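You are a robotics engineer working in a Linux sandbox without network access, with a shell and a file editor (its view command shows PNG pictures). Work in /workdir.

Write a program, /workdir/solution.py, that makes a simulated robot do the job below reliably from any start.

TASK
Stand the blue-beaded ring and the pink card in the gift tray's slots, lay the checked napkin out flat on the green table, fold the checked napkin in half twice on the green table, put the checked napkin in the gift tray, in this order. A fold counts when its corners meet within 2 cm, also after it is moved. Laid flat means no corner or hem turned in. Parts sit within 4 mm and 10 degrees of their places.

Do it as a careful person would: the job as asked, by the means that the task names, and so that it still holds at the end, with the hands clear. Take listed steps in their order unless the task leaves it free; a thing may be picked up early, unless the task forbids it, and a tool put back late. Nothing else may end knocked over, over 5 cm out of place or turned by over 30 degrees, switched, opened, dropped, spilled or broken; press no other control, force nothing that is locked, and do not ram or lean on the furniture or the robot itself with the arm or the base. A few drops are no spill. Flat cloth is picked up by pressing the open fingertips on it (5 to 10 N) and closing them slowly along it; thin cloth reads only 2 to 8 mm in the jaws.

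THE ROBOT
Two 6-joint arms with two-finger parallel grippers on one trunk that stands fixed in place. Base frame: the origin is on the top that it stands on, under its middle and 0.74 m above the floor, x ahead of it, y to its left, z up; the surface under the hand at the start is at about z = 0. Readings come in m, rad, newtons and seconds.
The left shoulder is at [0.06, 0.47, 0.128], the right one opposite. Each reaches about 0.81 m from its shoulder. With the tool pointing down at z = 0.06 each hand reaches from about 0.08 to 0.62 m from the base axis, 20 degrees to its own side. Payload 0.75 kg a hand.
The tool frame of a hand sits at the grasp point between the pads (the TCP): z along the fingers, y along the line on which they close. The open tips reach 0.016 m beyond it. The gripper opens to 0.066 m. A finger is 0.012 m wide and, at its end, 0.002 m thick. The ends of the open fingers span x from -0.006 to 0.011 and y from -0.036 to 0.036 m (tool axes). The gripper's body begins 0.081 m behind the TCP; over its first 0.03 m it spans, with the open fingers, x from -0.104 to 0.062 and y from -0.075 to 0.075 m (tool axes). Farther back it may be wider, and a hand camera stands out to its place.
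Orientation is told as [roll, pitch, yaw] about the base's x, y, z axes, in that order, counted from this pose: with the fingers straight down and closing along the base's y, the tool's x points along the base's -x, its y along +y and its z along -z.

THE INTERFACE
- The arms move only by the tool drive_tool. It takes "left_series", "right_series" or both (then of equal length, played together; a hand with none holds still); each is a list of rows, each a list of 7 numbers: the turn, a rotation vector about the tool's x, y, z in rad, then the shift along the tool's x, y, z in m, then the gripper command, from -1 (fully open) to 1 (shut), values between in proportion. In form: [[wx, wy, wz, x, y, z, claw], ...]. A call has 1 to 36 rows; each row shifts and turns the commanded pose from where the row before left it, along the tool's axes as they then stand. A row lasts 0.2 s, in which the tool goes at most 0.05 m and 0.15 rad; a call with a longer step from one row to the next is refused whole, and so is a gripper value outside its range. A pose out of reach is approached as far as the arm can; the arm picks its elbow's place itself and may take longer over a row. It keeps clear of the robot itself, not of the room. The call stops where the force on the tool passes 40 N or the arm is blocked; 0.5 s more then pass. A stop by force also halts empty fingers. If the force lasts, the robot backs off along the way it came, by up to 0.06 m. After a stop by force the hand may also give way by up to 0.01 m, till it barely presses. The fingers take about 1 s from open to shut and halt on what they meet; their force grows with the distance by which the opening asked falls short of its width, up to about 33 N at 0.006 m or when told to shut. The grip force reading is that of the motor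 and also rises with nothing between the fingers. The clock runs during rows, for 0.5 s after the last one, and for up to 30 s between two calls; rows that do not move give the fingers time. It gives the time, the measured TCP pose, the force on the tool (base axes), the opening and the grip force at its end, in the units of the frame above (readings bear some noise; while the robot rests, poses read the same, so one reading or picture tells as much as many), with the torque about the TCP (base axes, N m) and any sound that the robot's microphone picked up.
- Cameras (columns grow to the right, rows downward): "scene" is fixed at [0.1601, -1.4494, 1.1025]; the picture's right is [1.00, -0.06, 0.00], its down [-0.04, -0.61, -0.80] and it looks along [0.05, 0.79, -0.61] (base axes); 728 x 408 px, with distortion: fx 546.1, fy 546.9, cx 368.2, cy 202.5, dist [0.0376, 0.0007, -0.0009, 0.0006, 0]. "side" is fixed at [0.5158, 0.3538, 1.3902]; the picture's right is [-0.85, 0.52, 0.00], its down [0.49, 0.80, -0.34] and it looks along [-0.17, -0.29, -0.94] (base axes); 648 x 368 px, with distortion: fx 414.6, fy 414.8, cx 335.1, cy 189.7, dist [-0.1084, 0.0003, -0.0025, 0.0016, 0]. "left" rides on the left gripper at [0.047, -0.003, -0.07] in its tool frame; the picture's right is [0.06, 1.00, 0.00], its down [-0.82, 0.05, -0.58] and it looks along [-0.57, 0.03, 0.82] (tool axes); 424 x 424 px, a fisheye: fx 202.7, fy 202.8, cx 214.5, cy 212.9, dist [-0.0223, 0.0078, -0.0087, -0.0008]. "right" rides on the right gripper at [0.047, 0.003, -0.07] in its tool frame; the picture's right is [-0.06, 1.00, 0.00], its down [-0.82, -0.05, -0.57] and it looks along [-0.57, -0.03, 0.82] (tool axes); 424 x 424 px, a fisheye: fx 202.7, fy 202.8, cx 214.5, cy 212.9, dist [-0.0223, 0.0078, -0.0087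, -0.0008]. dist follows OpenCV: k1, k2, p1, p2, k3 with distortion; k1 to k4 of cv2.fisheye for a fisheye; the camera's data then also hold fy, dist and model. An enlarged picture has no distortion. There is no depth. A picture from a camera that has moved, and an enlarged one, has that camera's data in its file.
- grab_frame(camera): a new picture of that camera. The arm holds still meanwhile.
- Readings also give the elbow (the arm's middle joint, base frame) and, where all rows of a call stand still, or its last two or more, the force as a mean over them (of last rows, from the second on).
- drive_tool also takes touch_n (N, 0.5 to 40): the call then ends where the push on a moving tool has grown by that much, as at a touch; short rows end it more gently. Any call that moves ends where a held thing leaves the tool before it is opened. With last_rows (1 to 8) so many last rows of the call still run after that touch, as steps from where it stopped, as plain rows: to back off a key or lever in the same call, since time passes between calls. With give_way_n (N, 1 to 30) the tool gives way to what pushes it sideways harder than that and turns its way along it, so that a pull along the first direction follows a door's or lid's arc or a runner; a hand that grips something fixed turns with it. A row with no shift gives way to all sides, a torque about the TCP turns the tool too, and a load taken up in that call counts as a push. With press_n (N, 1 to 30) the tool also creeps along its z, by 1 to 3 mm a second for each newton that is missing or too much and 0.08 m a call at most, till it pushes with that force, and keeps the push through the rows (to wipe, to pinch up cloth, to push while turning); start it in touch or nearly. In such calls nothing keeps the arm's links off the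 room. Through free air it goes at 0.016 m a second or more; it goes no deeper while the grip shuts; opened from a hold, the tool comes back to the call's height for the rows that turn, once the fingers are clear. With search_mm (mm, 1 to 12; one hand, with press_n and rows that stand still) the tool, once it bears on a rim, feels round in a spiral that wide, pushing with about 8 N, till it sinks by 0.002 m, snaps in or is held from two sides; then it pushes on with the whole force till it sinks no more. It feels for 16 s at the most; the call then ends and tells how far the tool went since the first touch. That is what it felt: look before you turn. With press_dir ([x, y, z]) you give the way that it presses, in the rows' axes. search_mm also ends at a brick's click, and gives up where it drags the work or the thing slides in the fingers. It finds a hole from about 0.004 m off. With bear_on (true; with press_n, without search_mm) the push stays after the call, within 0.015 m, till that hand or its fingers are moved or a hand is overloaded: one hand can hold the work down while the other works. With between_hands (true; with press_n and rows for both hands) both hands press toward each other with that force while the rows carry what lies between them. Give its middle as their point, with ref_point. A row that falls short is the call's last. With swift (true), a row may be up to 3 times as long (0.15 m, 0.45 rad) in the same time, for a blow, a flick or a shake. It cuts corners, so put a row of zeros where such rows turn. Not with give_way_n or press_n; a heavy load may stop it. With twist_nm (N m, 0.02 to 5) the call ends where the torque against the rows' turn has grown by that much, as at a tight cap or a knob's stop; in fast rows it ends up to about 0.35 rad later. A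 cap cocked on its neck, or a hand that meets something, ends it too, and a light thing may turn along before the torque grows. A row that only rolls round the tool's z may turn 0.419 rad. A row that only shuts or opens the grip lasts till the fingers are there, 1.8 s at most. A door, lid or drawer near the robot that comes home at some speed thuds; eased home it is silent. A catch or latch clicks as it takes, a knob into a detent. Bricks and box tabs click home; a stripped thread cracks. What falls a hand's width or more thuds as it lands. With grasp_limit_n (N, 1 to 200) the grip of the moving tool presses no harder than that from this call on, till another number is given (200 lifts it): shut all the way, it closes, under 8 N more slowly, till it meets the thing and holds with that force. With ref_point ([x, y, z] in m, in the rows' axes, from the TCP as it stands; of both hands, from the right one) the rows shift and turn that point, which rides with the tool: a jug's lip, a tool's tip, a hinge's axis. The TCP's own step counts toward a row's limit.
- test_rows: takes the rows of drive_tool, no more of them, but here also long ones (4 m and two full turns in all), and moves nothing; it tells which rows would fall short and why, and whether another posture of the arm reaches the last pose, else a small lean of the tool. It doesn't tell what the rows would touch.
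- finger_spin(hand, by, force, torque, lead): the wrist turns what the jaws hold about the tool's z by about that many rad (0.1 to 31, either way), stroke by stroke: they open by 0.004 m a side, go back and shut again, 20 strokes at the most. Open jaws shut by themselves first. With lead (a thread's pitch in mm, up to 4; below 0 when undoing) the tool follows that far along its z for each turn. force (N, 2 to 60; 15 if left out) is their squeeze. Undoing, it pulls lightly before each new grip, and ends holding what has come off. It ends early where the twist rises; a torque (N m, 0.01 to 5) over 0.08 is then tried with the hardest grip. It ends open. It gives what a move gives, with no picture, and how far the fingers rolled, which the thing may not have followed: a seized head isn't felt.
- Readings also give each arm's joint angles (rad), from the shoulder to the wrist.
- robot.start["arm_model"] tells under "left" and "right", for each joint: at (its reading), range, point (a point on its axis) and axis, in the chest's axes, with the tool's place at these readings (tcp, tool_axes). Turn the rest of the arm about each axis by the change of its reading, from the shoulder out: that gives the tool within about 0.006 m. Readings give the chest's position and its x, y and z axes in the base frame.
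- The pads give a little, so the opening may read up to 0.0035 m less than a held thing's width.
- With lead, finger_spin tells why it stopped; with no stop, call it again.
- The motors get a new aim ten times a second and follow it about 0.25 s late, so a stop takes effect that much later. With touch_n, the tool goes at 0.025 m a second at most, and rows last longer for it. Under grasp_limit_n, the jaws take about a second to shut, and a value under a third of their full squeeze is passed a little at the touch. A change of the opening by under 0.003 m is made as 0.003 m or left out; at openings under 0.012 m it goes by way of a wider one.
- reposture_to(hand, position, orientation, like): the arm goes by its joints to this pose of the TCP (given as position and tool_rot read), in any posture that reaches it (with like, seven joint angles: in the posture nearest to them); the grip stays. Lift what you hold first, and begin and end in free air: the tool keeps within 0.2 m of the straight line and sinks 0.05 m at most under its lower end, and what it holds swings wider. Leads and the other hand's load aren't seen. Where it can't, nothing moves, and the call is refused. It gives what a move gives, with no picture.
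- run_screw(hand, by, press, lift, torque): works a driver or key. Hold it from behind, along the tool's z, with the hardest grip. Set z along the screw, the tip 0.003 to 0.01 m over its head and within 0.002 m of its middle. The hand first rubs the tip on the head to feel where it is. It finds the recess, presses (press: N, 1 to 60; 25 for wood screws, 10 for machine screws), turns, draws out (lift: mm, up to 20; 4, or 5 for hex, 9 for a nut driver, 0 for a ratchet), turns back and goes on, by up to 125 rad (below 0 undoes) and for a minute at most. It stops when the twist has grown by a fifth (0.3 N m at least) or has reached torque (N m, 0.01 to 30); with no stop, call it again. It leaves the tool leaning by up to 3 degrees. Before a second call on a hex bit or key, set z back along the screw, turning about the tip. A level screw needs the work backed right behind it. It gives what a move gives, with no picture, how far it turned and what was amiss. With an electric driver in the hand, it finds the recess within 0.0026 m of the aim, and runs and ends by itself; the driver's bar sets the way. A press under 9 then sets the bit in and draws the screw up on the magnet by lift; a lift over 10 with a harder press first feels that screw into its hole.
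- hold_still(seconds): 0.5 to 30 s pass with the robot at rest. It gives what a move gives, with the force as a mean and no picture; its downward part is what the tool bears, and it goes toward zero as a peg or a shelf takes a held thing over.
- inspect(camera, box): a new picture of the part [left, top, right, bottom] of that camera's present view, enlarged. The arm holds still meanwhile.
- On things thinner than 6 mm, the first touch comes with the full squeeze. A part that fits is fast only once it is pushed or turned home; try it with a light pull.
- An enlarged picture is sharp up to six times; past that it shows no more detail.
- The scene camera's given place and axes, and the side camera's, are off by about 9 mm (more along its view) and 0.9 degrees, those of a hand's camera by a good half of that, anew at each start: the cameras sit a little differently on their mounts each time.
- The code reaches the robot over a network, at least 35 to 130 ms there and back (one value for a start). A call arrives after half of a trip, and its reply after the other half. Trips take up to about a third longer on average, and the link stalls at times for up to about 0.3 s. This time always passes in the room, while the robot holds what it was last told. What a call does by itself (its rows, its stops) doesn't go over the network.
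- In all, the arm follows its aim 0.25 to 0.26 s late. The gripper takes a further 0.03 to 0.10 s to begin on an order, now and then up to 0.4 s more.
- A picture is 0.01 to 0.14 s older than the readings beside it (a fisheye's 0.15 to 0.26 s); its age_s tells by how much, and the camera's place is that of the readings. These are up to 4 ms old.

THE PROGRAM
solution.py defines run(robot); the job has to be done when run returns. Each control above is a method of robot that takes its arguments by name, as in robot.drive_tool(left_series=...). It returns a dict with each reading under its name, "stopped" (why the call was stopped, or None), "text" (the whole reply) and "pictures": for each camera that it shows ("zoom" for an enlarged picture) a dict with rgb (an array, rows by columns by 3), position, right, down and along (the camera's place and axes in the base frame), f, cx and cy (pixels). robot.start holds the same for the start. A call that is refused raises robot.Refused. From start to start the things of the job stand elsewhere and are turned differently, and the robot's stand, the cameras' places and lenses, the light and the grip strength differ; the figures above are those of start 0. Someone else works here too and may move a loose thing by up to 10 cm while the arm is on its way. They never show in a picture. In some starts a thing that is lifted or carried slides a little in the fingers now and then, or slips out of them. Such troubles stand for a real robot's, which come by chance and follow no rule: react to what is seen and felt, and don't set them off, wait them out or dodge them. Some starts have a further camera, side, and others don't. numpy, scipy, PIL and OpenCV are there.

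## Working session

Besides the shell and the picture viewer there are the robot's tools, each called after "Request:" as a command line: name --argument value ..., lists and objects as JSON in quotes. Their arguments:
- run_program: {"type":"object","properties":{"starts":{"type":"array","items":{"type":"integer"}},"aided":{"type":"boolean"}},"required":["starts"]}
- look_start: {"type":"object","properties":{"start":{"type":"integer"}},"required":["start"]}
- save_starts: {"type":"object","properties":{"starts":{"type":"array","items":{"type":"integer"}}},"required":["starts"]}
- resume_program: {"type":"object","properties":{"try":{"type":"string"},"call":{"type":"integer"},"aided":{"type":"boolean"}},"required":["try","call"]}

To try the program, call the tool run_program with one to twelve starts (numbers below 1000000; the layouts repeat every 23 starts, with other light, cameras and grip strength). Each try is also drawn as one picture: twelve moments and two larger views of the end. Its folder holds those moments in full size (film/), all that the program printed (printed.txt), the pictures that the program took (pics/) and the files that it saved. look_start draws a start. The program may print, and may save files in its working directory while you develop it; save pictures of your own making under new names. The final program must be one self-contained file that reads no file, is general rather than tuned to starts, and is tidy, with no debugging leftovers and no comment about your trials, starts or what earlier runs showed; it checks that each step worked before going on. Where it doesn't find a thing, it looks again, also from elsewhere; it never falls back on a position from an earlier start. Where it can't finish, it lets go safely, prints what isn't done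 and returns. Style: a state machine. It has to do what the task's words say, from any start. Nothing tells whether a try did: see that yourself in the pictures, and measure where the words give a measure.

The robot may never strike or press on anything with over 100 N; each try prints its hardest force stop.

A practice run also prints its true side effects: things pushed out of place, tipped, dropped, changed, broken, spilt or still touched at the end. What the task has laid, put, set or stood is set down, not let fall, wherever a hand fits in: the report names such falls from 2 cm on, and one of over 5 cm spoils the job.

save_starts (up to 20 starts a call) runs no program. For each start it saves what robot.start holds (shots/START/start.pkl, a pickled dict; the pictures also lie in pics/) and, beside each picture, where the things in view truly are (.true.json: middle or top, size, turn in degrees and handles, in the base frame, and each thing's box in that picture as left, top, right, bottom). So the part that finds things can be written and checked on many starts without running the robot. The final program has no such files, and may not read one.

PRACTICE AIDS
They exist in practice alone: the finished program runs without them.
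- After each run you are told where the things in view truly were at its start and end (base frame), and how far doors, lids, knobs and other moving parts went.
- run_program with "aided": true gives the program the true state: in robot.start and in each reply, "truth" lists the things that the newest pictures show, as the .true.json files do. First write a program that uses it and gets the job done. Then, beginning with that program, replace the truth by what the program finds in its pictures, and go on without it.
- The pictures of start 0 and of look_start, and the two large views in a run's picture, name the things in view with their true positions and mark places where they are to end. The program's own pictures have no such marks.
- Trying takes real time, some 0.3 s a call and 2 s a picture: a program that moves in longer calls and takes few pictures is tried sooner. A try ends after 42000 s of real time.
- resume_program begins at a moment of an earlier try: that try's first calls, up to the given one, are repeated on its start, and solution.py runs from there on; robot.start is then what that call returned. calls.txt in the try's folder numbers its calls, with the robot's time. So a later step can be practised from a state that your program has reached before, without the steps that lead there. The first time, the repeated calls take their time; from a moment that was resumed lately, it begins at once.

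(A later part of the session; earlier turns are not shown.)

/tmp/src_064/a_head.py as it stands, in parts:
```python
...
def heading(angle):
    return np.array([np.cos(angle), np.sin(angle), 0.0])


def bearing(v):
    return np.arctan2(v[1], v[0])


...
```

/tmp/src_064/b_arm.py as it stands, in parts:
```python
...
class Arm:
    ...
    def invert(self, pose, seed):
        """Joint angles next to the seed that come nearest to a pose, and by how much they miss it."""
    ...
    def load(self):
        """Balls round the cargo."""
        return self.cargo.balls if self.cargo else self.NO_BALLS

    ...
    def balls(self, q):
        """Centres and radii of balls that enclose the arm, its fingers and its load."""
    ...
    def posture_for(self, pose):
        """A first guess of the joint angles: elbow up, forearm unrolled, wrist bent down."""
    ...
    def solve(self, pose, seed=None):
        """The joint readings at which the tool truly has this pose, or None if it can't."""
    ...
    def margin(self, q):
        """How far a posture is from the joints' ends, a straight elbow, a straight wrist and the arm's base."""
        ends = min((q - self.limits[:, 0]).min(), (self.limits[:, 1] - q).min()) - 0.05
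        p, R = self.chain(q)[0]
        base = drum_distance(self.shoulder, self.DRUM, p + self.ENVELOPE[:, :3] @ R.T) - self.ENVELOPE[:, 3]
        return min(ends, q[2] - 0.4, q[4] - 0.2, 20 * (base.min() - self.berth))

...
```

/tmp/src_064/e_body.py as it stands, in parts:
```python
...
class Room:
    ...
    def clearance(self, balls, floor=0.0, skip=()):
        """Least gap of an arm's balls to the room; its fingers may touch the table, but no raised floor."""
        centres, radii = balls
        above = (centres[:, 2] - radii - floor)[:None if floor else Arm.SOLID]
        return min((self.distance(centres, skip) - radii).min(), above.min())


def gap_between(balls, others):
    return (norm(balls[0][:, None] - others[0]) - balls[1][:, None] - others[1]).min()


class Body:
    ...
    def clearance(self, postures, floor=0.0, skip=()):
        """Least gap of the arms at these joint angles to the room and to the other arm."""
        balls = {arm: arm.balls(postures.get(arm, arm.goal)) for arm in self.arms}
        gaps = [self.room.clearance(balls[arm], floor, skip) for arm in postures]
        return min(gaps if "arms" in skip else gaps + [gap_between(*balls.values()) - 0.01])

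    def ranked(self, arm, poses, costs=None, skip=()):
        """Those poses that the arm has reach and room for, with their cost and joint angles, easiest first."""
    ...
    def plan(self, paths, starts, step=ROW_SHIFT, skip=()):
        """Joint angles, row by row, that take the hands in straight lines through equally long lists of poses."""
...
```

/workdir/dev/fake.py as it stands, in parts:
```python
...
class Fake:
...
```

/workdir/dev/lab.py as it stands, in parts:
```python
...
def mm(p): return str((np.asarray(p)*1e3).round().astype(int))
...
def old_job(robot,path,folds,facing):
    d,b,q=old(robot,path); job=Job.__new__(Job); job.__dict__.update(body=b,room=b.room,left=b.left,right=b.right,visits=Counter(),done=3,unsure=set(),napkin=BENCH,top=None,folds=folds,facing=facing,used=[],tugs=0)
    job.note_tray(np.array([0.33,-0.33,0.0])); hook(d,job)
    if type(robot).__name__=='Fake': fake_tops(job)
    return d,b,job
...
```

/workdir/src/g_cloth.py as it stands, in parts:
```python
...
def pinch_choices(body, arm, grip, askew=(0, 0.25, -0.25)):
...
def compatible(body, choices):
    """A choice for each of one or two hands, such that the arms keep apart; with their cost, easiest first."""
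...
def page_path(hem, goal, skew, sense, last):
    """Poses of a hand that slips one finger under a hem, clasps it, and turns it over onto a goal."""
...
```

```bash
cd /workdir; cat dev/exp.py dev/job.py dev/fake.py; cat /tmp/t_pt.py
```

```text
"""dev: capped runs with the truth deciding what is flat or folded"""
from job import *
import g_cloth, f_map
TCAP=[760]
def true_folds(d):
    t=d.truth['checked napkin']; C=np.array(t['own_corners']); D=np.sort(norm(C[:,None]-C),1)
    if D.max()<0.0205: return 2
    if D[:,1].max()<0.02 and D[:,2].min()>0.3: return 1
    if D[:,1].min()>0.329 and t['lies_open']>=0.96: return 0
    return None
def sides(d):
    t=d.truth['checked napkin']; C=np.array(t['own_corners']); c=C.mean(0); o=np.argsort(np.arctan2(*(C-c)[:,1::-1].T))
    return ' '.join('%d:%s'%(i,(C[i]*1e3).round().astype(int)) for i in o)
def gated(d,job,cap,gate=True,films=True):
    own=g_cloth.folds_of; log0=HOOK[0]
    def log(tag,*a):
        if tag=='napkin':
            log0(tag,a[0],(own(a[0].quad()),true_folds(d)))
            if d.truth['checked napkin']['lies_open']>0.8: print('     ',sides(d))
            return
        if tag=='state' and d.t>TCAP[0]: i_job.STATES.update({k:State(0,None) for k in('flatten','ring','card')})
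        if tag=='centre': print(f' {d.n} centre',*[np.round(x,4) if not isinstance(x,Arm) else '' for x in a]); return
        if tag=='taut':
            log0(tag,*a)
            if films: film(d,'taut',('scene',),[0.42,0,0.2],0.27); print('     hang',sides(d))
            return
        if tag=='laid':
            if films: film(d,'laid',('scene',),[0.38,0,0.03],0.24); print(f' {d.n} laid',ntr(d)[1],sides(d))
            return
        log0(tag,*a)
    HOOK[0]=log
    if gate: i_job.folds_of=lambda quad: true_folds(d)
    i_job.STATES['inspect_napkin']=State(job.visits['inspect_napkin']+cap,'inspect_napkin')
    i_job.STATES['flatten']=State(job.visits['flatten']+cap-1,'inspect_napkin')
def batch(variants,cap):
    def go(robot):
        v=variants[startno()]; V.update(v); d=begin(robot); print('variant',v)
        job=Job(d); d.body=job.body; hook(d,job); gated(d,job,cap,gate=False)
        finish=job.finish; job.finish=lambda:None; job.__dict__.pop('finish'); Job.finish,fin=(lambda s:None),Job.finish
        job.run()
        if job.visits['inspect_napkin']==0:
            print('RIGID FAILED',job.done); job.recover(Trouble('x'),False); job.room.boxes.pop('napkin',None); job.run('inspect_napkin')
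        fin(job); report(d)
    return guarded(go)
"""dev wrapper: the job with logging against the truth"""
from aided import *
import i_job
from i_job import *
NAMES={'cornered ring':'blue-beaded ring','ring':'blue-beaded ring','fallen ring':'blue-beaded ring','card':'pink card','stand':'card stand','block':'ring block','full stand':'card stand'}
def tr(d,n):
    t=d.truth.get(NAMES[n]); return '%s %s y%.0f t%.0f'%(n,(np.array(t['centre'])*1e3).round().astype(int),t['yaw'],t['tilt']) if t else ''
def ntr(d):
    t=d.truth.get('checked napkin')
    if not t or 'own_corners' not in t: return None,''
    C=np.array(t['own_corners']); D=norm(C[:,None]-C)*1e3
    s='open %.2f top %.0f'%(t['lies_open'],t['top_z']*1e3)
    if D.max()<60: s+=' worst %.0f '%D.max()+' '.join(str((c*1e3).round().astype(int)) for c in C[np.argsort(-C[:,2])])
    elif np.sort(D,1)[:,1].max()<50: s+=' pairs %.0f %.0f '%(np.sort(D,1)[:,1].min(),np.sort(D,1)[:,1].max())+' '.join(str((c*1e3).round().astype(int)) for c in C[np.lexsort((-C[:,2],C[:,1]>C[:,1].mean()))])
    return C,s
def hook(d,job,verbose=1):
    b=job.body; cur=['ring']; store=[]; os.makedirs('v',exist_ok=True); last={}
    def dump(name,obj):
        b.robot=None; pickle.dump(obj,open(name,'wb')); b.robot=d
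    def peek():
        if d.truth: d.inspect(camera='right',box=[150,150,270,270])
    import g_cloth
    if not hasattr(g_cloth,'ov0'): g_cloth.ov0=g_cloth.overview
    def ov(body,c):
        last['pics']=g_cloth.ov0(body,c); return last['pics']
    g_cloth.overview=ov
    def log(tag,*a):
        if tag=='state':
            print(f'{d.n} t{d.t:.0f} == {a[0]}')
            if a[0]!='inspect_napkin': dump(f'c{d.n:03d}.pkl',(d.n,d.start,d.truth,job,a[0]))
        elif tag=='trouble':
            import traceback; print('   at','<'.join(f'{f.name}:{f.lineno}' for f in traceback.extract_tb(a[0].__traceback__)[:0:-1]))
        elif tag=='fit':
            p,name,f,q,f0=a; cv2.imwrite(f'v/{d.n:03d}_{name.replace(" ","")}_{p.arm.name}.png',fitpic(p)[...,::-1])
            if name in NAMES: cur[0]=name
            dump(f'v/{d.n:03d}_fit.pkl',(b,name,p.arm.name,p.data,p.q,p.width,f0,f,dict(d.truth)))
            print(f' {d.n} fit {p.arm.name[0]} {name} {told(f,f0)} q{q:.2f}', '|',tr(d,cur[0]))
        elif tag=='gripped': print(f' {d.n} gripped {a[0].gap} lean {np.degrees(np.arccos(min(1,-a[0].pose.R[2,2]))):.0f}')
        elif tag in('at','down'): print(f' {d.n} {tag}',told(a[1]))
        elif tag=='slot': peek(); print(f' {d.n} {a[1]}',told(a[2]),a[0].force.round(),'|',tr(d,cur[0]))
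        elif tag=='any ring': print(f' {d.n} any ring',told(a[0]),round(a[1],2),'|',tr(d,'ring'))
        elif tag=='napkin':
            tv=a[0]; C,s=ntr(d); q,_,dev,cuts=tv.quad(); last['tv']=tv; last['C']=C; last['f']=f'v/{d.n:03d}_top.png'
            print(f' {d.n} NAP area {tv.area:.4f} dev {dev*1e3:.0f} sides',(norm(np.roll(q,-1,0)-q)*1e3).round().astype(int),'folds',a[1],'|',s,'cuts',(cuts*1e3).round().astype(int))
            cv2.imwrite(last['f'],draw(tv,C)); dump(f'v/{d.n:03d}_top.pkl',(b,[(p.arm.name,p.data,p.q,p.width) for p in last['pics']],C))
        elif tag in('hem','trail'):
            pts=[g.p for g in a[0].grips] if tag=='hem' else [p.p for p in a[0].values()]
            print(f' {d.n} {tag}','%.2f%s'%(a[0].merit,'L' if a[0].lengthwise else '') if tag=='hem' else [x.name for x in a[0]],*[(p[:2]*1e3).round().astype(int) for p in pts])
            cv2.imwrite(last['f'],draw(last['tv'],last['C'],pts))
        elif tag=='press': last['press']=[((x.pose.p-P.p)*1e3).round(1).tolist() for x,P in a[0].items()]
        elif tag=='shut': last['shut']=[x.gap for x in a[0]]
        elif tag=='lifted': print(f' {d.n} pinch',last['press'],last.get('shut'),[x.gap for x in a[0]])
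        elif tag in('cloth','slid'):
            if d.truth:
                if tag=='cloth' and a[0] in('ridge',): keep(d,a[0],b.zoom(b.left,at_height(b.right.pose.p+0.05*Y,0.01),0.045))
                else: film(d,a[0] if a else tag,('scene',),at_height(np.mean([x.pose.p for x in b.arms if x.pose.p[2]<0.15],0),0.02),0.16)
                C=ntr(d)[0]; print(f' {d.n}',tag,*a,*['%s %.4f'%((x.pose.p*1e3).round().astype(int),x.gap) for x in b.arms if x.pose.p[2]<0.15],'|',*[(c*1e3).round().astype(int) for c in C])
        elif tag=='taut': print(f' {d.n} span {a[0]:.3f} -> {a[1]:.3f}',[x.gap for x in b.arms])
        elif tag=='laid':
            if job.folds>0: peek(); print(f' {d.n} laid',ntr(d)[1])
        elif tag in('calibrated','tray'): print(' ',tag,*a)
    HOOK[0]=log
def report(d): print('END',int(d.t),'calls',d.n,*[tr(d,n) for n in('ring','card','stand','block')],ntr(d)[1])
def whole(robot):
    d=begin(robot); job=Job(d); d.body=job.body; hook(d,job); job.run(); report(d)
def go_on(robot,path,state=None):
    d=begin(robot); d.n,d.start,T,job,st=pickle.load(open(path,'rb')); d.truth={**T,**d.truth}; d.body=job.body; job.body.robot=d
    hook(d,job); return d,job,state or st
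"""a kinematic stand-in for the robot: checks that plans run"""
import sys,pickle,json,glob
sys.path[:0]=['/workdir/src','/workdir/dev']
from e_body import *
class Fake:
    class Refused(Exception): pass
    def __init__(s,k):
        s.start=pickle.load(open(f'/workdir/shots/{k}/start.pkl','rb')); s.t=0
        T={}
        for f in glob.glob(f'/workdir/shots/{k}/**/*.true.json',recursive=True):
            j=json.load(open(f)); j=j if isinstance(j,list) else j.get('things',j)
            for t in j: T[t['name']+('_top' if 'top' in t else '')]=t
        s.start['truth']=list(T.values())
        s.arms={n:Arm(s.start,n) for n in('left','right')}; s.q={n:a.q for n,a in s.arms.items()}; s.cmd={n:a.reading for n,a in s.arms.items()}; s.w={n:OPEN for n in s.arms}
        s.body=None
    def reply(s,**k):
        r=dict(stopped=None,text='',t=s.t,pictures={},**k)
        for n,a in s.arms.items():
            q=s.q[n]
            if s.body: q=getattr(s.body,n).goal
            p,R=a.chain(q)[0]
            r[n+'_position']=list(p-R@TIP); r[n+'_tool_rot']=list(Rotation.from_matrix(R@DOWN).as_euler('xyz')); r[n+'_joint angles']=list(np.insert(q,2,0)); r[n+'_grip_width']=max(s.w[n],0.003); r[n+'_force']=[0,0,0]
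        return r
    def drive_tool(s,**k):
        for n,a in s.arms.items():
            for r in k.get(n+'_series',[]):
                r=np.array(r); assert norm(r[:3])<=0.15 and norm(r[3:6])<=0.05 and abs(r[6])<=1,r
                s.w[n]=(1-r[6])/2*OPEN
        s.t+=0.6+0.2*max(len(v) for n,v in k.items() if n.endswith('series'))
        return s.reply()
    def reposture_to(s,**k): return s.reply()
    def hold_still(s,seconds): s.t+=seconds; return s.reply()
    def grab_frame(s,camera):
        r=s.reply(); r['pictures'][camera]=s.start['pictures'][camera]; return r
    def inspect(s,camera,box):
        r=s.reply(); r['pictures']['zoom']=s.start['pictures'][camera]; return r
import sys; sys.path[:0]=['/workdir/src','/workdir/dev']
from fake import *
from g_cloth import *
r=Fake(6); b=Body(r); b.room.table=np.array([0,0.745,0.63,0.085,0.62])
print(norm(np.diff([b.left.shoulder,b.left.points[2],b.left.points[4],b.left.tool.p],axis=0)))
def axes(u,roll,skew,s): return rot(-roll*np.cross(Z,u))@rot(-skew*u)@attitude(bearing(u)+s*np.pi/2)
a=b.left
for cx,cy,yaw in((0.345,0.0,0),(0.33,0.02,0),(0.33,0.05,0),(0.31,0.05,0),(0.33,0.05,0.25),(0.33,0.08,0.4),(0.33,0.05,-0.2)):
    u=heading(yaw); c=np.array([cx,cy,0])
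    for s in(1,-1):
        row=[]
        for skew in(0,0.2,0.35,0.5,0.65):
            ent=None
            for roll in(0.95,0.85,0.75,0.65):
                a.width=OPEN; R=axes(u,roll,skew,s); n=u*np.cos(roll)+Z*np.sin(roll)
                if all(b.ranked(a,[Pose(c+(-0.17+dd)*u+0.007*Z+n*OPEN/2,R)]) for dd in(-0.015,0.014)): ent=roll; break
            end=None
            for roll in np.arange(-0.8,0.5,0.1):
                a.width=0.04
                if b.ranked(a,[Pose(c+0.145*u+0.018*Z,axes(u,roll,skew,s))]): end=round(roll,1); break
            row.append(f'{skew}:{ent}/{end}')
        print(cx,cy,yaw,s,*row)
```

```bash
cd /workdir; cat src/f_map.py; cat dev/aided.py dev/harness.py
```

```text
from f_things import *

# ---------------------------------------------------------------------------- the napkin, seen from above

SIDE = 0.34                 # of the napkin
BITE = 0.046                # the jaws' opening for a pinch

Corner = namedtuple("Corner", "index p outward angle true")
Grip = namedtuple("Grip", "p across")       # where to pinch, and the bearing along which the jaws close
# Corners, lengths of the sides, how far the outline strays from the sides, and how far it stays from each corner.
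Quad = namedtuple("Quad", "corners sides strays cuts")
Hem = namedtuple("Hem", "merit grips inward length lengthwise")         # lengthwise grips close along the hem


def checks(image, mask):
    """For each cell a number whose angle is four times that of the checks, and whose size is up to one."""
    def blur(values, width, order=0):
        return ndimage.gaussian_filter(values.astype(np.float32), width, order)

    image = (image - blur(image * mask, 5) / np.maximum(blur(mask, 5), 1e-3)) * mask
    saddle = blur(image, 2, (0, 2)) - blur(image, 2, (2, 0)) + 2j * blur(image, 2, (1, 1))
    return mask * saddle ** 2 / np.maximum(blur(np.abs(saddle) ** 2, 4), 1e-4)


def fit_line(points):
    """A point on the line through these points, and its direction from the first toward the last."""
    direction = np.linalg.svd(points - points.mean(0), full_matrices=False)[2][0]
    return points.mean(0), direction * np.sign(direction @ (points[-1] - points[0]))


def crossing(first, second):
    (a, u), (b, v) = first, second
    return a + u * np.cross(b - a, v)[2] / np.cross(u, v)[2]


class TopView:
    """The napkin as several pictures show it, laid onto a grid at the height of a level."""

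    CELL = 0.002

    def __init__(self, pictures, room, level=0.002, centre=(0.37, 0.02), size=(0.8, 1.25)):
        self.origin = at_height(np.asarray(centre[:2]) - np.asarray(size) / 2, level)
        points = self.points(np.moveaxis(np.indices((np.array(size) / self.CELL).astype(int))[::-1], 0, -1))
        total, cloth, weave = (np.zeros(points.shape[:2], kind) for kind in (float, float, complex))
        bed = box_distance(room.boxes["bed"], points) < 0.005
        self.rgb = np.zeros(points.shape)  # dev
        for picture in pictures:
            view = picture.view()
            pixels = view.project(points)
            blue, red = sample(picture.blue, pixels), sample(picture.red, pixels)
            free = in_sight(picture, points) & (sample(picture.light, pixels) > 0.25)
            weight = np.minimum(ndimage.distance_transform_edt(free) / 10, 1) ** 2
            weight *= (view.p[2] / norm(points - view.p)) ** 4 / norm(points - view.p) ** 2
            share = np.clip((red + 0.5 * blue) / 0.195, 0, 1) * (blue > red)
            share[bed] = ndimage.binary_closing(blue - red > 0.25, np.ones((9, 9)))[bed]
            total += weight
            cloth += weight * share
            weave += weight * checks(blue - red, ndimage.binary_erosion(free & (share > 0.5)))
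            self.rgb += weight[..., None] * np.stack([sample(picture.rgb[..., k], pixels) for k in range(3)], -1)  # dev
        seen = total > 0.02
        total = np.maximum(total, 1e-9)
        self.rgb /= total[..., None]  # dev
        self.share, self.weave = cloth / total, weave / total
        self.bare = ndimage.binary_dilation(seen & (self.share < 0.5), iterations=3) * 1.0
        cloth = ndimage.binary_opening(seen & (room.distance(points, ["bed"]) > 0) & (self.share >= 0.5))
        found = blobs(ndimage.binary_fill_holes(cloth), 500)
        if not found:
            raise Unseen("the napkin is not in view")
        self.mask = max(found, key=lambda blob: np.abs(self.weave[blob]).sum())
        self.depth = (ndimage.distance_transform_edt(self.mask) - 0.5) * self.CELL
        self.cloth = self.points(pixels_of(self.mask))
        self.area, self.middle = len(self.cloth) * self.CELL ** 2, self.cloth.mean(0)
        self.outline = self.trace()

    def points(self, cells):
        return self.origin + self.CELL * np.concatenate([cells[..., ::-1], 0 * cells[..., :1]], -1)

    def cells(self, points):
        return (np.asarray(points) - self.origin)[..., 1::-1] / self.CELL

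    def trace(self):
        """Points round the napkin, a cell apart and counter-clockwise."""
        fine = cv2.resize(ndimage.gaussian_filter(self.mask.astype(np.float32), 0.7), None, fx=3, fy=3) > 0.5
        contour = max(cv2.findContours(fine.astype(np.uint8), cv2.RETR_EXTERNAL, cv2.CHAIN_APPROX_NONE)[0], key=len)
        points = ndimage.gaussian_filter1d(self.points((contour[:, 0] - 1) / 3), 2, axis=0, mode="wrap")
        along = np.r_[0, np.cumsum(norm(np.diff(points, axis=0)))]
        return np.array([np.interp(np.arange(0, along[-1], self.CELL), along, c) for c in points.T]).T

    def at(self, index):
        return self.outline[np.asarray(index) % len(self.outline)]

    def grain(self, point, radius=0.018):
        """Bearing of the checks round a point, up to quarter turns, and how plain it is."""
        weave = self.weave[self.mask][norm(self.cloth - point) < radius]
        return -np.angle(weave.sum()) / 4, abs(weave.sum()) / max(np.abs(weave).sum(), 1e-9)

    def corners(self, span=13):
        """The outline's convex corners; true ones are square, with both sides along the checks."""
        index = np.arange(len(self.outline))
        back, on = (unit(self.at(index + k * span) - self.at(index + k * 2)) for k in (-1, 1))
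        turn = np.arctan2(np.cross(-back, on)[:, 2], (-back * on).sum(1))
        corners = []
        for i in np.flatnonzero((turn > 0.5) & (turn == ndimage.maximum_filter1d(turn, span, mode="wrap"))):
            sides = [fit_line(self.at(i + k * np.arange(3, span + 1))) for k in (-1, 1)]
            p, inward = crossing(*sides), unit(sides[0][1] + sides[1][1])
            p = p if norm(p - self.at(i)) < 0.008 else self.at(i)
            angle = np.arccos(np.clip(sides[0][1] @ sides[1][1], -1, 1))
            grain, plain = self.grain(p + 0.025 * inward)
            askew = abs(wrap(bearing(inward) + np.pi / 4 - grain, np.pi / 2))
            square = np.exp(-((angle - 1.52) / 0.35) ** 2 - (askew / 0.3) ** 2) * min(1, 0.4 + plain)
            pointed = 0.6 * np.clip((1.3 - angle) / 0.3, 0, 1)
            if sample(self.bare, self.cells(self.at(i + np.arange(-span, span + 1)))).min() > 0.5:
                corners.append(Corner(i, p, -inward, angle, max(square, pointed)))
        return corners

    def has_room(self, grip):
        """Whether both open fingertips would stand on the cloth."""
        tips = [grip.p + a * (BITE / 2 + 0.003) * heading(grip.across) + b * 0.006 * heading(grip.across + np.pi / 2)
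                for a in (1, -1) for b in (1, -1)]
        return sample(self.depth, self.cells(tips)).min() > 0.003

    def grip_at(self, indices, lengthwise):
        """The first grip across or along the outline, at one of these places, that has room."""
        sense = np.sign(indices[-1] - indices[0])
        for i in indices:
            along = fit_line(self.at(i + sense * np.arange(-4, 13)))[1]
            inward = sense * np.cross(Z, along)
            grip = Grip(self.at(i) + 0.013 * inward, bearing(along)) if lengthwise else Grip(
                self.at(i) + (BITE / 2 + 0.009) * inward, bearing(inward))
            if self.has_room(grip):
                return grip
        return None

    def straight_run(self, corner, sense, corners):
        """The places of the outline from a corner on, for as long as it runs about straight."""
        run = corner.index + sense * np.arange(int(1.06 * SIDE / self.CELL))
        for end in range(20, len(run)):
            points = self.at(run[:end]) - corner.p
            if np.abs(np.cross(unit(points[-1]), points)[:, 2]).max() > 0.008 + 0.04 * norm(points[-1]):
                break
        last = [(k, other) for other in corners for k in range(max(20, end - 20), min(end + 5, len(run)))
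                if (run[k] - other.index) % len(self.outline) == 0]
        return (run[:last[0][0] + 1], last[0][1].true) if last else (run[:end - 8], 0.0)

    def hems(self):
        """Straight stretches of the outline to spread the napkin by, the likeliest whole hems first."""
        corners, hems = self.corners(), []
        for corner, sense in itertools.product(corners, (1, -1)):
            run, true = self.straight_run(corner, sense, corners)
            a, b = self.at(run[[0, -1]])
            length = norm(b - a)
            if length < 0.12:
                continue
            inward = sense * np.cross(Z, unit(b - a))
            grains = [self.grain(p + 0.014 * inward, 0.015)[0] for p in self.at(run[6:-6:8])]
            along = np.mean(np.abs(wrap(np.array(grains) - bearing(b - a), np.pi / 2)) < 0.3)
            merit = length / SIDE * (0.4 + along) + 0.5 * (corner.true + true) - 0.1 * inward[0]
            for lengthwise, least, reach in ((False, 0.1, 0.016), (True, 0.16, 0.034)):
                grips = [self.grip_at(ends[4:len(run) // 2], lengthwise) for ends in (run, run[::-1])]
                if None not in grips and norm(grips[0].p - grips[1].p) > least:
                    short = sum(max(abs((grip.p - end) @ unit(b - a)) - reach, 0) for grip, end in zip(grips, (a, b)))
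                    hems.append(Hem(merit - 6 * short + 3 * lengthwise * (length - 0.24), grips, inward, length, lengthwise))
        return sorted(hems, key=lambda hem: -hem.merit)

    def quad(self):
        """Straight sides fitted to the outline."""
        corners = np.c_[cv2.boxPoints(cv2.minAreaRect(self.outline[:, :2].astype(np.float32))), [self.origin[2]] * 4]
        for _ in range(3):
            along = unit(np.roll(corners, -1, 0) - corners)
            off = np.abs(np.cross(along, self.outline[:, None] - corners)[..., 2])
            apart = norm(self.outline[:, None] - corners)
            inner = apart.min(1) > 0.012 + 1.4 * apart.min(0).clip(0, 0.03)[apart.argmin(1)]
            points = [self.outline[inner & (off.argmin(1) == k)] for k in range(4)]
            if min(map(len, points)) < 10:
                return Quad(corners, np.zeros(4), 1.0, np.ones(4))
            sides = [fit_line(side) for side in points]
            corners = np.array([crossing(sides[k - 1], sides[k]) for k in range(4)])
        return Quad(corners, norm(np.roll(corners, -1, 0) - corners), off.min(1)[inner].max(),
                    norm(self.outline[:, None] - corners).min(0))

    def across(self, facing):
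        """The middles of the side that about faces a way, and of the side opposite."""
        corners = self.quad().corners
        middles = (corners + np.roll(corners, -1, 0)) / 2
        k = np.argmax(unit(middles - corners.mean(0)) @ facing)
        return middles[k], middles[k - 2]
from harness import *
from e_body import *
def room_from_truth(b,d):
    for k in ('blue-beaded ring','pink card','ring block','card stand','gift tray'):
        t=d.truth.get(k)
        if t: b.room.boxes[k]=Box(np.array(t['centre']),np.radians(t['yaw']),t['size'][:2],t['foot_top_z'][1])
def boot(robot):
    d=begin(robot); b=d.body=Body(d)
    fake=type(robot).__name__=='Fake'
    if fake: robot.body=b; sys.stdout=sys.__stdout__
    for a in b.arms: b.synchronise(a)
    pics=survey(b)
    if fake:
        t=d.truth['green table_top']['top']; table=np.array([0,0.745,t[1]+0.62,0.08,0.62-t[1]]); tray=np.r_[d.truth['gift tray']['centre'][:2],0]; m=0
    else:
        tray=guess_tray(pics); table,tray,m=calibrate(b.arms,pics,tray)
    for a in b.arms: b.greens[a]=np.median([p.green for p in pics if p.arm is a],0)
    b.room.table=table; room_from_truth(b,d)
    print(table,tray,m)
    return d,b,pics,tray
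def nap(d,tag=''):
    t=d.truth['checked napkin']; print(tag,'t',d.t,'call',d.n,'real',round(time.time()-d.t0),t.get('own_corners'),t.get('lies_open'),t.get('top_z'))
    return np.array(t['own_corners']),np.array(t['centre'])
from g_cloth import *
def draw(tv,truth=None,marks=(),crop=0.27):
    im=np.clip(tv.rgb*[140,160,125],0,255).astype(np.uint8)[...,::-1]; im=cv2.resize(im,None,fx=2,fy=2)
    u=lambda p: tuple(int(round(v)) for v in tv.cells(p)*2+0.5)
    if tv.area:
        o=tv.outline
        for p in o[::2]: cv2.circle(im,u(p),0,(0,255,255),-1)
        for c in tv.corners():
            col=(0,0,255) if c.true>0.45 else (0,0,0); cv2.line(im,u(c.p),u(c.p+0.02*c.outward),col,2)
            cv2.putText(im,str(int(np.degrees(c.angle))),u(c.p+0.025*c.outward),0,0.4,col,1)
        for k,h in enumerate(tv.hems()[:3]):
            col=[(0,128,255),(0,200,0),(200,200,0)][k]
            for g in h.grips: cv2.line(im,u(g.p-BITE/2*heading(g.across)),u(g.p+BITE/2*heading(g.across)),col,2 if k==0 else 1)
            cv2.putText(im,'%.2f'%h.merit,u((h.grips[0].p+h.grips[1].p)/2),0,0.55,(0,0,0),2); cv2.line(im,u(h.grips[0].p),u(h.grips[1].p),col,1)
        mid=u((o.min(0)+o.max(0))/2)
    else: mid=(im.shape[1]//2,im.shape[0]//2)
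    for i,p in enumerate([] if truth is None else truth): cv2.circle(im,u(p),5,(255,0,255),1); cv2.putText(im,str(i),u(p),0,0.45,(255,0,255),1)
    for p in marks: cv2.drawMarker(im,u(p),(0,140,255),0,12,2)
    h=int(crop*1000); return cv2.getRectSubPix(im,(2*h,2*h),mid)[::-1,::-1].copy() if 0 else cv2.getRectSubPix(im,(2*h,2*h),mid)

def logged(d,b,tag,pics,marks=(),**k):
    tv=TopView(pics,b.room,**k); C,c=nap(d,tag) if 'own_corners' in d.truth['checked napkin'] else (None,None)
    os.makedirs('v',exist_ok=True); cv2.imwrite(f'v/{d.n:03d}_{tag}_top.png',draw(tv,C,marks))
    b.robot=None; pickle.dump((b,[(p.arm.name,p.data,p.q,p.width) for p in pics],C),open(f'v/{d.n:03d}_{tag}.pkl','wb')); b.robot=d
    return tv
def load_view(f):
    b,P,C=pickle.load(open(f,'rb')); pics=[]
    for name,data,q,w in P:
        a=getattr(b,name); a.q=q; a.gap=w; pics.append(Picture(a,data,b.greens[a]))
    return b,pics,C
def guarded(go):
    def run(robot):
        try: go(robot)
        except Exception:
            import traceback; e=sys.exc_info(); print('FAIL',repr(e[1])[:200],'<'.join(f'{f.name}:{f.lineno}' for f in traceback.extract_tb(e[2])[:0:-1]))
    return run
def startno():
    import re; m=re.search(r'start(\d+)',os.getcwd()); return int(m.group(1)) if m else 0

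def shots(d,b,tray):
    """close pictures of ring, card and slots"""
    L,R=b.arms; out=[]
    ring,card=(d.truth[k] for k in('blue-beaded ring','pink card'))
    navy=at_height(tray,0.035)+0.1225*heading(tray[2])+0.0575*heading(tray[2]+np.pi/2); pink=navy-0.115*heading(tray[2]+np.pi/2)
    for t,turn,slot,ryaw in((ring,0,navy,0),(ring,np.pi/2,navy,1.5),(card,np.pi/2,pink,0),(card,0,pink,1.5)):
        p=at_height(t['centre'],0.125); yaw=np.radians(t['yaw'])+turn
        cl=b.ranked(L,[L.upright(p,yaw+h) for h in(0,np.pi)]); cr=b.ranked(R,[R.upright(slot+0.06*Z,ryaw)])
        if not cl: continue
        b.travel({L:cl[0].q,R:cr[0].q})
        for a,q,r in((L,np.array(t['centre']),0.07),(R,slot,0.065)):
            z=b.zoom(a,q,r); out.append((a.name,t['name'],z.data,z.q,z.width)); keep(d,'shot',z)
    b.robot=None; pickle.dump((b,out,d.truth,tray),open('shots.pkl','wb')); b.robot=d

def fitpic(p,frame=None,size=300):
    im=p.data['rgb'].copy(); e,m=refine.last
    for u,k in zip(e.pixels,m): cv2.circle(im,tuple(np.round(u).astype(int).tolist()),2,(0,255,0) if abs(k)<0.0007 else (255,0,0),-1)
    return im
def told(f,g=None):
    if g is not None: f=compose(inverse(g),f)
    return '%s %s'%((f.p*1e3).round(1),np.degrees(rotvec(f.R)).round(1))
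import sys,os,time,pickle,glob
sys.path.insert(0,'/workdir/src')
import numpy as np
np.set_printoptions(precision=4,suppress=True,linewidth=200)
class Dev:
    """logs calls; keeps the newest truth"""
    def __init__(s,robot,base=0):
        s._r=robot; s.start=robot.start; s.Refused=robot.Refused; s.n=base; s.truth={}; s.body=None; s.moves=[]; s.t=robot.start.get('t',0); s.t0=time.time()
        s._truth(robot.start)
    def _truth(s,r):
        for t in r.get('truth') or []: s.truth[t['name']+('_top' if 'top' in t else '')]=t
    def __getattr__(s,name):
        f=getattr(s._r,name)
        def call(**k):
            r=f(**k); s.n+=1; s._truth(r); s.t=r.get('t',s.t)
            if 'text' in r and name not in('grab_frame','inspect'):
                std=('t','position','tool_rot','force','moment','grip_width','gripper_force','joint angles','elbow','chest position','chest axes','mean force','stops so far','hardest press of base, trunk or arm so far')
                ex=[l for l in r['text'].split('\n') if l and l.split(':')[0].replace('left_','').replace('right_','') not in std and 'joints allow' not in l]
                if ex: print('   !!',s.n,ex)
            return r
        return call
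    def save(s,name,obj):
        b=s.body; b.robot=None
        pickle.dump((s.n,s.start,s.truth,b,obj),open(name+'.pkl','wb')); b.robot=s
        print('CHECKPOINT',name,'call',s.n,'t',s.t,'real',round(time.time()-s.t0))
def begin(robot):
    sys.stdout=open('out.txt','w',buffering=1)
    return Dev(robot)
def resume(robot,path):
    d=begin(robot); d.n,d.start,T,d.body,obj=pickle.load(open(path,'rb')); d.truth={**T,**d.truth}; d.body.robot=d
    return d,d.body,obj
def film(d,tag,cams=('side','scene'),at=None,half=0.25):
    import cv2
    from cam import Cam
    for c in cams:
        if c not in d.start['pictures']: continue
        C=Cam(d.start['pictures'][c]); at=np.array([0.35,0.05,0.1] if at is None else at); u=C.proj(at); h=C.f[0]*half/np.linalg.norm(at-C.p); H,W=C.rgb.shape[:2]
        box=[int(max(0,u[0]-h*1.2)),int(max(0,u[1]-h)),int(min(W,u[0]+h*1.2)),int(min(H,u[1]+h))]
        im=d.inspect(camera=c,box=box)['pictures']['zoom']['rgb']
        os.makedirs('v',exist_ok=True); cv2.imwrite(f'v/{d.n:03d}_{tag}_{c}.png',im[...,::-1])
def keep(d,tag,pic):
    import cv2
    os.makedirs('v',exist_ok=True); cv2.imwrite(f'v/{d.n:03d}_{tag}_{pic.arm.name}.png',pic.data['rgb'][...,::-1])
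```

```bash
cd /workdir; cat > /tmp/t_pp.py <<'E'
import sys,os; sys.path[:0]=['/workdir','/workdir/dev','/workdir/src']
os.environ['RUN']='65'; os.makedirs('/tmp/dry',exist_ok=True); os.chdir('/tmp/dry')
from fake import *
from lab import *
r=Fake(6); r.start['truth']=[]
d,body,job=old_job(r,'/workdir/runs/012_start6/fold0.pkl',1,X)
print(body.room.boxes.keys(), body.room.table)
left,right=body.arms
for c in (np.array([0.33,0.05,0]),np.array([0.35,0.05,0])):
  hem,goal=c-0.17*X,c+0.17*X; way=X
  arches = pinch_choices(body, right, Grip(hem + V['arch'] * way, bearing(way) + np.pi / 2), [0])
  print(len(arches))
  for last, skew, sense in itertools.product((-0.5, -0.1), (0.3, 0.45, 0.6), (1, -1)):
    path = page_path(hem, goal, skew, sense, last)
    entry = body.ranked(left, path[2:3])
    s=f'{last} {skew} {sense} entry {len(entry)} '
    if entry:
        s+=' comp %d '%len(compatible(body, {left: entry, right: arches}))
        s+=' gap %.3f'%max(gap_between(left.balls(entry[0].q),right.balls(a.q)) for a in arches)
        for poses in (path[1::-1], path[3:]):
            try: body.plan({left: poses}, {left: entry[0].q}, skip=["arms"]); s+=' ok'
            except NoWay as e: s+=' '+str(e)
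    print(s)
E
python /tmp/t_pp.py
```

```text
dict_keys(['mast', 'blue-beaded ring', 'pink card', 'ring block', 'card stand', 'bed', 'slots', 'near rim', 'left rim', 'right rim']) [-0.0004  0.7401  0.6314  0.0858  0.6209]
16
-0.5 0.3 1 entry 1  comp 0  gap 0.011 no way through [[0.16, 0.05, 0.03]] no way through [[0.26, 0.05, 0.14]]
-0.5 0.3 -1 entry 0 
-0.5 0.45 1 entry 1  comp 0  gap 0.011 ok no way through [[0.26, 0.05, 0.14]]
-0.5 0.45 -1 entry 1  comp 0  gap 0.011 no way through [[0.16, 0.05, 0.03]] no way through [[0.18, 0.05, 0.03]]
-0.5 0.6 1 entry 1  comp 1  gap 0.015 ok no way through [[0.26, 0.05, 0.14]]
-0.5 0.6 -1 entry 1  comp 0  gap 0.011 no way through [[0.16, 0.05, 0.03]] no way through [[0.18, 0.05, 0.03]]
-0.1 0.3 1 entry 1  comp 0  gap 0.011 no way through [[0.16, 0.05, 0.03]] no way through [[0.26, 0.05, 0.14]]
-0.1 0.3 -1 entry 0 
-0.1 0.45 1 entry 1  comp 0  gap 0.011 ok no way through [[0.26, 0.05, 0.14]]
-0.1 0.45 -1 entry 1  comp 0  gap 0.011 no way through [[0.16, 0.05, 0.03]] no way through [[0.18, 0.05, 0.03]]
-0.1 0.6 1 entry 1  comp 1  gap 0.015 ok no way through [[0.26, 0.05, 0.14]]
-0.1 0.6 -1 entry 1  comp 0  gap 0.011 no way through [[0.16, 0.05, 0.03]] no way through [[0.18, 0.05, 0.03]]
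16
-0.5 0.3 1 entry 1  comp 0  gap 0.007 ok no way through [[0.26, 0.05, 0.12]]
-0.5 0.3 -1 entry 1  comp 0  gap 0.004 no way through [[0.18, 0.05, 0.03]] no way through [[0.45, 0.05, 0.08]]
-0.5 0.45 1 entry 1  comp 0  gap 0.011 ok no way through [[0.28, 0.05, 0.14]]
-0.5 0.45 -1 entry 1  comp 0  gap 0.007 no way through [[0.18, 0.05, 0.03]] no way through [[0.47, 0.05, 0.06]]
-0.5 0.6 1 entry 1  comp 1  gap 0.016 ok no way through [[0.28, 0.05, 0.14]]
-0.5 0.6 -1 entry 1  comp 0  gap 0.011 no way through [[0.18, 0.05, 0.03]] no way through [[0.49, 0.05, 0.02]]
-0.1 0.3 1 entry 1  comp 0  gap 0.007 ok no way through [[0.26, 0.05, 0.12]]
-0.1 0.3 -1 entry 1  comp 0  gap 0.004 no way through [[0.18, 0.05, 0.03]] ok
-0.1 0.45 1 entry 1  comp 0  gap 0.011 ok no way through [[0.28, 0.05, 0.14]]
-0.1 0.45 -1 entry 1  comp 0  gap 0.007 no way through [[0.18, 0.05, 0.03]] ok
-0.1 0.6 1 entry 1  comp 1  gap 0.016 ok no way through [[0.28, 0.05, 0.14]]
-0.1 0.6 -1 entry 1  comp 0  gap 0.011 no way through [[0.18, 0.05, 0.03]] ok
```

```bash
cd /workdir; cat > /tmp/t_pp.py <<'E'
import sys,os; sys.path[:0]=['/workdir','/workdir/dev','/workdir/src']
os.environ['RUN']='65'; os.makedirs('/tmp/dry',exist_ok=True); os.chdir('/tmp/dry')
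from fake import *
from lab import *
r=Fake(6); r.start['truth']=[]
d,body,job=old_job(r,'/workdir/runs/012_start6/fold0.pkl',1,X)
left,right=body.arms
print(left.limits.T)
c=np.array([0.33,0.05,0])
hem,goal=c-0.17*X,c+0.17*X; way=X
for skew,sense in((0.45,1),(0.6,1),(0.6,-1)):
    path = page_path(hem, goal, skew, sense, -0.3); q=None
    for p in path:
        q,m=left.invert(p,left.posture_for(p) if q is None else q)
        print(skew,sense,mm(p.p),q.round(2),round(m,4),round(left.margin(q),2),round(body.room.clearance(left.balls(q)),3))
E
python /tmp/t_pp.py
```

```text
[[-3.0543 -1.8151  0.0349 -3.0543 -1.8326 -3.0543]
 [ 3.0543  1.2217  3.1067  3.0543  2.1991  3.0543]]
0.45 1 [158  50  75] [ 1.75  0.22  2.17 -1.4   0.94  4.11] 0.0 -1.11 -0.001
0.45 1 [163  50  35] [ 1.73  0.33  2.19 -1.51  0.92  4.27] 0.0 -1.27 0.004
0.45 1 [193  50  35] [ 1.64  0.33  2.21 -1.59  0.87  4.28] 0.0 -1.27 0.023
0.45 1 [184  50  32] [ 1.67  0.34  2.21 -1.57  0.88  4.29] 0.0 -1.29 0.019
0.45 1 [200  50  80] [ 1.57  0.14  2.17 -1.32  0.73  3.95] 0.0 -0.95 0.03
0.45 1 [260  50 135] [ 1.25  0.02  1.97 -0.5   0.6   3.04] 0.0 -0.03 0.081
0.45 1 [330  50 150] [0.93 0.18 1.63 0.2  0.89 2.37] 0.0 0.63 0.08
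0.45 1 [400  50 125] [0.72 0.49 1.24 0.46 1.24 2.21] 0.0 0.68 0.071
0.45 1 [450  50  60] [0.63 0.8  0.95 0.54 1.38 2.17] 0.0 0.38 0.057
0.45 1 [472  50  20] [0.6  0.92 0.84 0.55 1.38 2.13] 0.0 0.25 0.049
0.6 1 [158  50  75] [ 1.72  0.18  2.29 -1.65  0.85  4.31] 0.0 -1.31 0.001
0.6 1 [163  50  35] [ 1.71  0.3   2.31 -1.79  0.86  4.5 ] 0.0 -1.5 0.006
0.6 1 [193  50  35] [ 1.6   0.3   2.32 -1.89  0.81  4.53] 0.0 -1.52 0.018
0.6 1 [184  50  32] [ 1.63  0.31  2.32 -1.87  0.83  4.53] 0.0 -1.53 0.015
0.6 1 [200  50  80] [ 1.52  0.1   2.28 -1.63  0.6   4.22] 0.0 -1.22 0.046
0.6 1 [260  50 135] [ 1.2  -0.03  2.08 -0.46  0.37  2.98] 0.0 0.03 0.081
0.6 1 [330  50 150] [0.88 0.13 1.76 0.41 0.73 2.17] 0.0 0.53 0.08
0.6 1 [400  50 125] [0.68 0.44 1.39 0.62 1.1  2.07] 0.0 0.74 0.073
0.6 1 [450  50  60] [0.59 0.73 1.13 0.7  1.24 2.03] 0.0 0.44 0.061
0.6 1 [472  50  20] [0.57 0.85 1.03 0.7  1.23 1.99] 0.0 0.32 0.037
0.6 -1 [158  50  75] [ 1.73  0.19  2.27 -1.63  0.85  1.15] 0.0 0.65 -0.033
0.6 -1 [163  50  35] [ 1.71  0.31  2.29 -1.76  0.86  1.33] 0.0 0.66 -0.029
0.6 -1 [193  50  35] [ 1.61  0.3   2.3  -1.86  0.81  1.36] 0.0 0.61 0.001
0.6 -1 [184  50  32] [ 1.64  0.31  2.29 -1.84  0.83  1.36] 0.0 0.63 -0.008
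0.6 -1 [200  50  80] [ 1.53  0.11  2.26 -1.6   0.61  1.05] 0.0 0.41 0.023
0.6 -1 [260  50 135] [ 1.21 -0.02  2.06 -0.46  0.39 -0.16] 0.0 0.19 0.081
0.6 -1 [330  50 150] [ 0.89  0.14  1.73  0.39  0.75 -0.94] 0.0 0.55 0.08
0.6 -1 [400  50 125] [ 0.69  0.45  1.36  0.61  1.11 -1.05] 0.0 0.73 0.073
0.6 -1 [450  50  60] [ 0.6   0.74  1.09  0.69  1.25 -1.09] 0.0 0.43 0.06
0.6 -1 [472  50  20] [ 0.57  0.86  1.    0.69  1.24 -1.12] 0.0 0.31 0.04
```

```bash
cd /workdir; python - <<'E'
import json,glob,numpy as np
for k in range(23):
    T={}
    for f in glob.glob(f'/workdir/shots/{k}/**/*.true.json',recursive=True):
        j=json.load(open(f)); j=j if isinstance(j,list) else j.get('things',j)
        for t in j: T[t['name']]=t
    print(k,*[f"{n[:5]} {np.round(T[n]['centre'][:2],2)}" for n in ('ring block','card stand','checked napkin') if n in T])
print(T['ring block'],T['card stand'])
E
cat > /tmp/t_pp.py <<'E'
import sys,os; sys.path[:0]=['/workdir','/workdir/dev','/workdir/src']
os.environ['RUN']='65'; os.makedirs('/tmp/dry',exist_ok=True); os.chdir('/tmp/dry')
from fake import *
from lab import *
r=Fake(6); r.start['truth']=[]
d,body,job=old_job(r,'/workdir/runs/012_start6/fold0.pkl',1,X)
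for k in ('blue-beaded ring','pink card','ring block','card stand'): body.room.boxes.pop(k)
left,right=body.arms; left.width=OPEN
def ok(path):
    q=left.solve(path[2])
    if q is None: return None
    m=1; c=1
    for seq in (path[2::-1],path[3:]):
        s=q
        for p in seq:
            s=left.solve(p,s)
            if s is None: return None
            m=min(m,left.margin(s)); c=min(c,body.room.clearance(left.balls(s)))
            if c<0: return None
    return m,c
for yaw in np.arange(-3.14,3.1,0.393):
    out=[]
    for cx,cy in itertools.product((0.30,0.34,0.38),(0.0,0.04,0.08)):
        c=np.array([cx,cy,0]); u=heading(yaw); best=None
        for last in (0.2,0,-0.2,-0.4):
            f=[(skew,sense) for skew in(-0.6,-0.4,-0.2,0,0.2,0.4,0.6) for sense in(1,-1) if (o:=ok(page_path(c-0.17*u,c+0.17*u,skew,sense,last))) and o[0]>0.05 and o[1]>0.008]
            if not f: break
            best=(last,f)
        if best: out.append(f'({cx},{cy}) {best}')
    print(round(yaw,2),*out,sep='\n     ')
E
time python /tmp/t_pp.py
```

```text
0 ring  [0.32 0.14] card  [0.26 0.4 ] check [0.38 0.29]
1 ring  [0.21 0.28] card  [0.28 0.43] check [0.45 0.36]
2 ring  [0.21 0.28] card  [0.3  0.45] check [0.39 0.27]
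3 ring  [0.21 0.28] card  [0.21 0.44] check [0.41 0.31]
4 ring  [0.21 0.22] card  [0.26 0.37] check [0.38 0.22]
5 ring  [0.05 0.21] card  [0.17 0.27] check [0.37 0.41]
6 ring  [0.21 0.28] card  [0.24 0.43] check [0.41 0.29]
7 ring  [0.21 0.28] card  [0.23 0.41] check [0.44 0.37]
8 ring  [0.21 0.28] card  [0.24 0.39] check [0.35 0.3 ]
9 ring  [0.21 0.28] card  [0.26 0.43] check [0.44 0.34]
10 ring  [0.21 0.28] card  [0.23 0.39] check [0.43 0.38]
11 ring  [0.08 0.23] card  [0.17 0.3 ] check [0.4  0.38]
12 ring  [0.25 0.22] card  [0.2  0.44] check [0.47 0.32]
13 ring  [0.09 0.2 ] card  [0.22 0.31] check [0.4  0.35]
14 ring  [0.21 0.28] card  [0.3  0.46] check [0.38 0.29]
15 ring  [0.12 0.29] card  [0.26 0.44] check [0.43 0.27]
16 ring  [0.21 0.28] card  [0.18 0.42] check [0.39 0.37]
17 ring  [0.31 0.16] card  [0.27 0.42] check [0.44 0.29]
18 ring  [0.21 0.22] card  [0.24 0.38] check [0.36 0.2 ]
19 ring  [0.32 0.16] card  [0.22 0.32] check [0.4  0.39]
20 ring  [0.26 0.2 ] card  [0.19 0.39] check [0.42 0.39]
21 ring  [0.21 0.28] card  [0.2 0.4] check [0.4 0.4]
22 ring  [0.16 0.25] card  [0.26 0.46] check [0.42 0.36]
{'name': 'ring block', 'centre': [0.16, 0.25, 0.015], 'size': [0.099, 0.037, 0.03], 'yaw': -57.0, 'tilt': 0, 'foot_top_z': [0.0, 0.03], 'box': [165, 16, 228, 56]} {'name': 'card stand', 'centre': [0.261, 0.465, 0.013], 'size': [0.099, 0.031, 0.026], 'yaw': -96.0, 'tilt': 0, 'foot_top_z': [0.0, 0.026], 'box': [272, 82, 327, 113]}
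-3.14
-2.75
     (0.3,0.0) (0, [(-0.6, 1), (-0.4, 1)])
     (0.3,0.04) (0, [(-0.6, 1), (-0.4, 1)])
     (0.3,0.08) (-0.2, [(-0.2, 1)])
     (0.34,0.0) (-0.2, [(-0.6, 1)])
     (0.34,0.04) (-0.2, [(-0.6, 1)])
     (0.34,0.08) (-0.4, [(-0.6, 1), (-0.4, 1)])
     (0.38,0.08) (0.2, [(-0.6, 1), (-0.6, -1)])
-2.35
     (0.3,0.0) (-0.2, [(-0.4, 1), (-0.2, 1)])
     (0.3,0.04) (-0.2, [(-0.4, 1), (-0.2, 1), (0, 1)])
     (0.3,0.08) (-0.4, [(-0.2, 1), (0, 1), (0.2, 1)])
     (0.34,0.0) (-0.4, [(-0.4, 1)])
     (0.34,0.04) (-0.4, [(-0.4, 1), (-0.2, 1)])
     (0.34,0.08) (-0.4, [(-0.4, 1), (-0.2, 1), (0, 1)])
     (0.38,0.0) (-0.4, [(-0.6, 1), (-0.4, 1)])
     (0.38,0.04) (-0.4, [(-0.6, 1), (-0.4, 1), (-0.2, 1)])
     (0.38,0.08) (-0.4, [(-0.6, 1), (-0.4, 1), (-0.2, 1), (0, 1)])
-1.96
     (0.3,0.0) (-0.2, [(-0.6, 1)])
     (0.3,0.04) (-0.2, [(-0.6, 1), (-0.4, 1)])
     (0.3,0.08) (-0.4, [(-0.4, 1)])
     (0.34,0.0) (0, [(-0.6, 1), (-0.4, 1)])
     (0.34,0.04) (-0.4, [(-0.6, 1)])
     (0.34,0.08) (-0.4, [(-0.6, 1), (-0.4, 1)])
     (0.38,0.0) (0, [(-0.6, 1)])
     (0.38,0.04) (-0.4, [(-0.6, 1)])
     (0.38,0.08) (-0.4, [(-0.6, 1), (-0.4, 1)])
-1.57
     (0.3,0.04) (0.2, [(-0.2, 1), (0, 1)])
     (0.3,0.08) (-0.2, [(-0.4, 1)])
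     (0.34,0.04) (0.2, [(-0.4, 1), (-0.2, 1)])
     (0.34,0.08) (0, [(-0.4, 1), (-0.2, 1)])
     (0.38,0.04) (0.2, [(-0.4, 1)])
     (0.38,0.08) (0, [(-0.4, 1)])
-1.17
     (0.3,0.04) (0.2, [(-0.4, -1)])
     (0.3,0.08) (0.2, [(-0.6, -1), (0, 1), (0.2, 1), (0.4, 1), (0.6, 1)])
     (0.34,0.08) (0.2, [(-0.6, -1), (0, 1), (0.2, 1)])
     (0.38,0.08) (0.2, [(-0.6, -1)])
-0.78
     (0.3,0.04) (0.2, [(0, -1), (0.6, 1)])
     (0.3,0.08) (0, [(0.6, 1)])
     (0.34,0.08) (0.2, [(-0.2, -1), (0, -1), (0.4, 1), (0.6, 1)])
-0.39
     (0.3,0.04) (0, [(0.4, -1)])
     (0.3,0.08) (-0.2, [(0.4, -1)])
     (0.34,0.04) (0.2, [(0.2, -1), (0.4, -1)])
     (0.34,0.08) (0, [(0.2, -1), (0.4, -1)])
     (0.38,0.08) (0.2, [(0.2, -1)])
0.0
     (0.38,0.0) (0, [(0.6, -1)])
     (0.38,0.04) (-0.2, [(0.6, -1)])
     (0.38,0.08) (-0.2, [(0.4, -1), (0.6, -1)])
0.4
0.79
1.18
1.58
1.97
2.36
2.76
real	0m37.587s
user	0m37.664s
sys	0m0.076s
```

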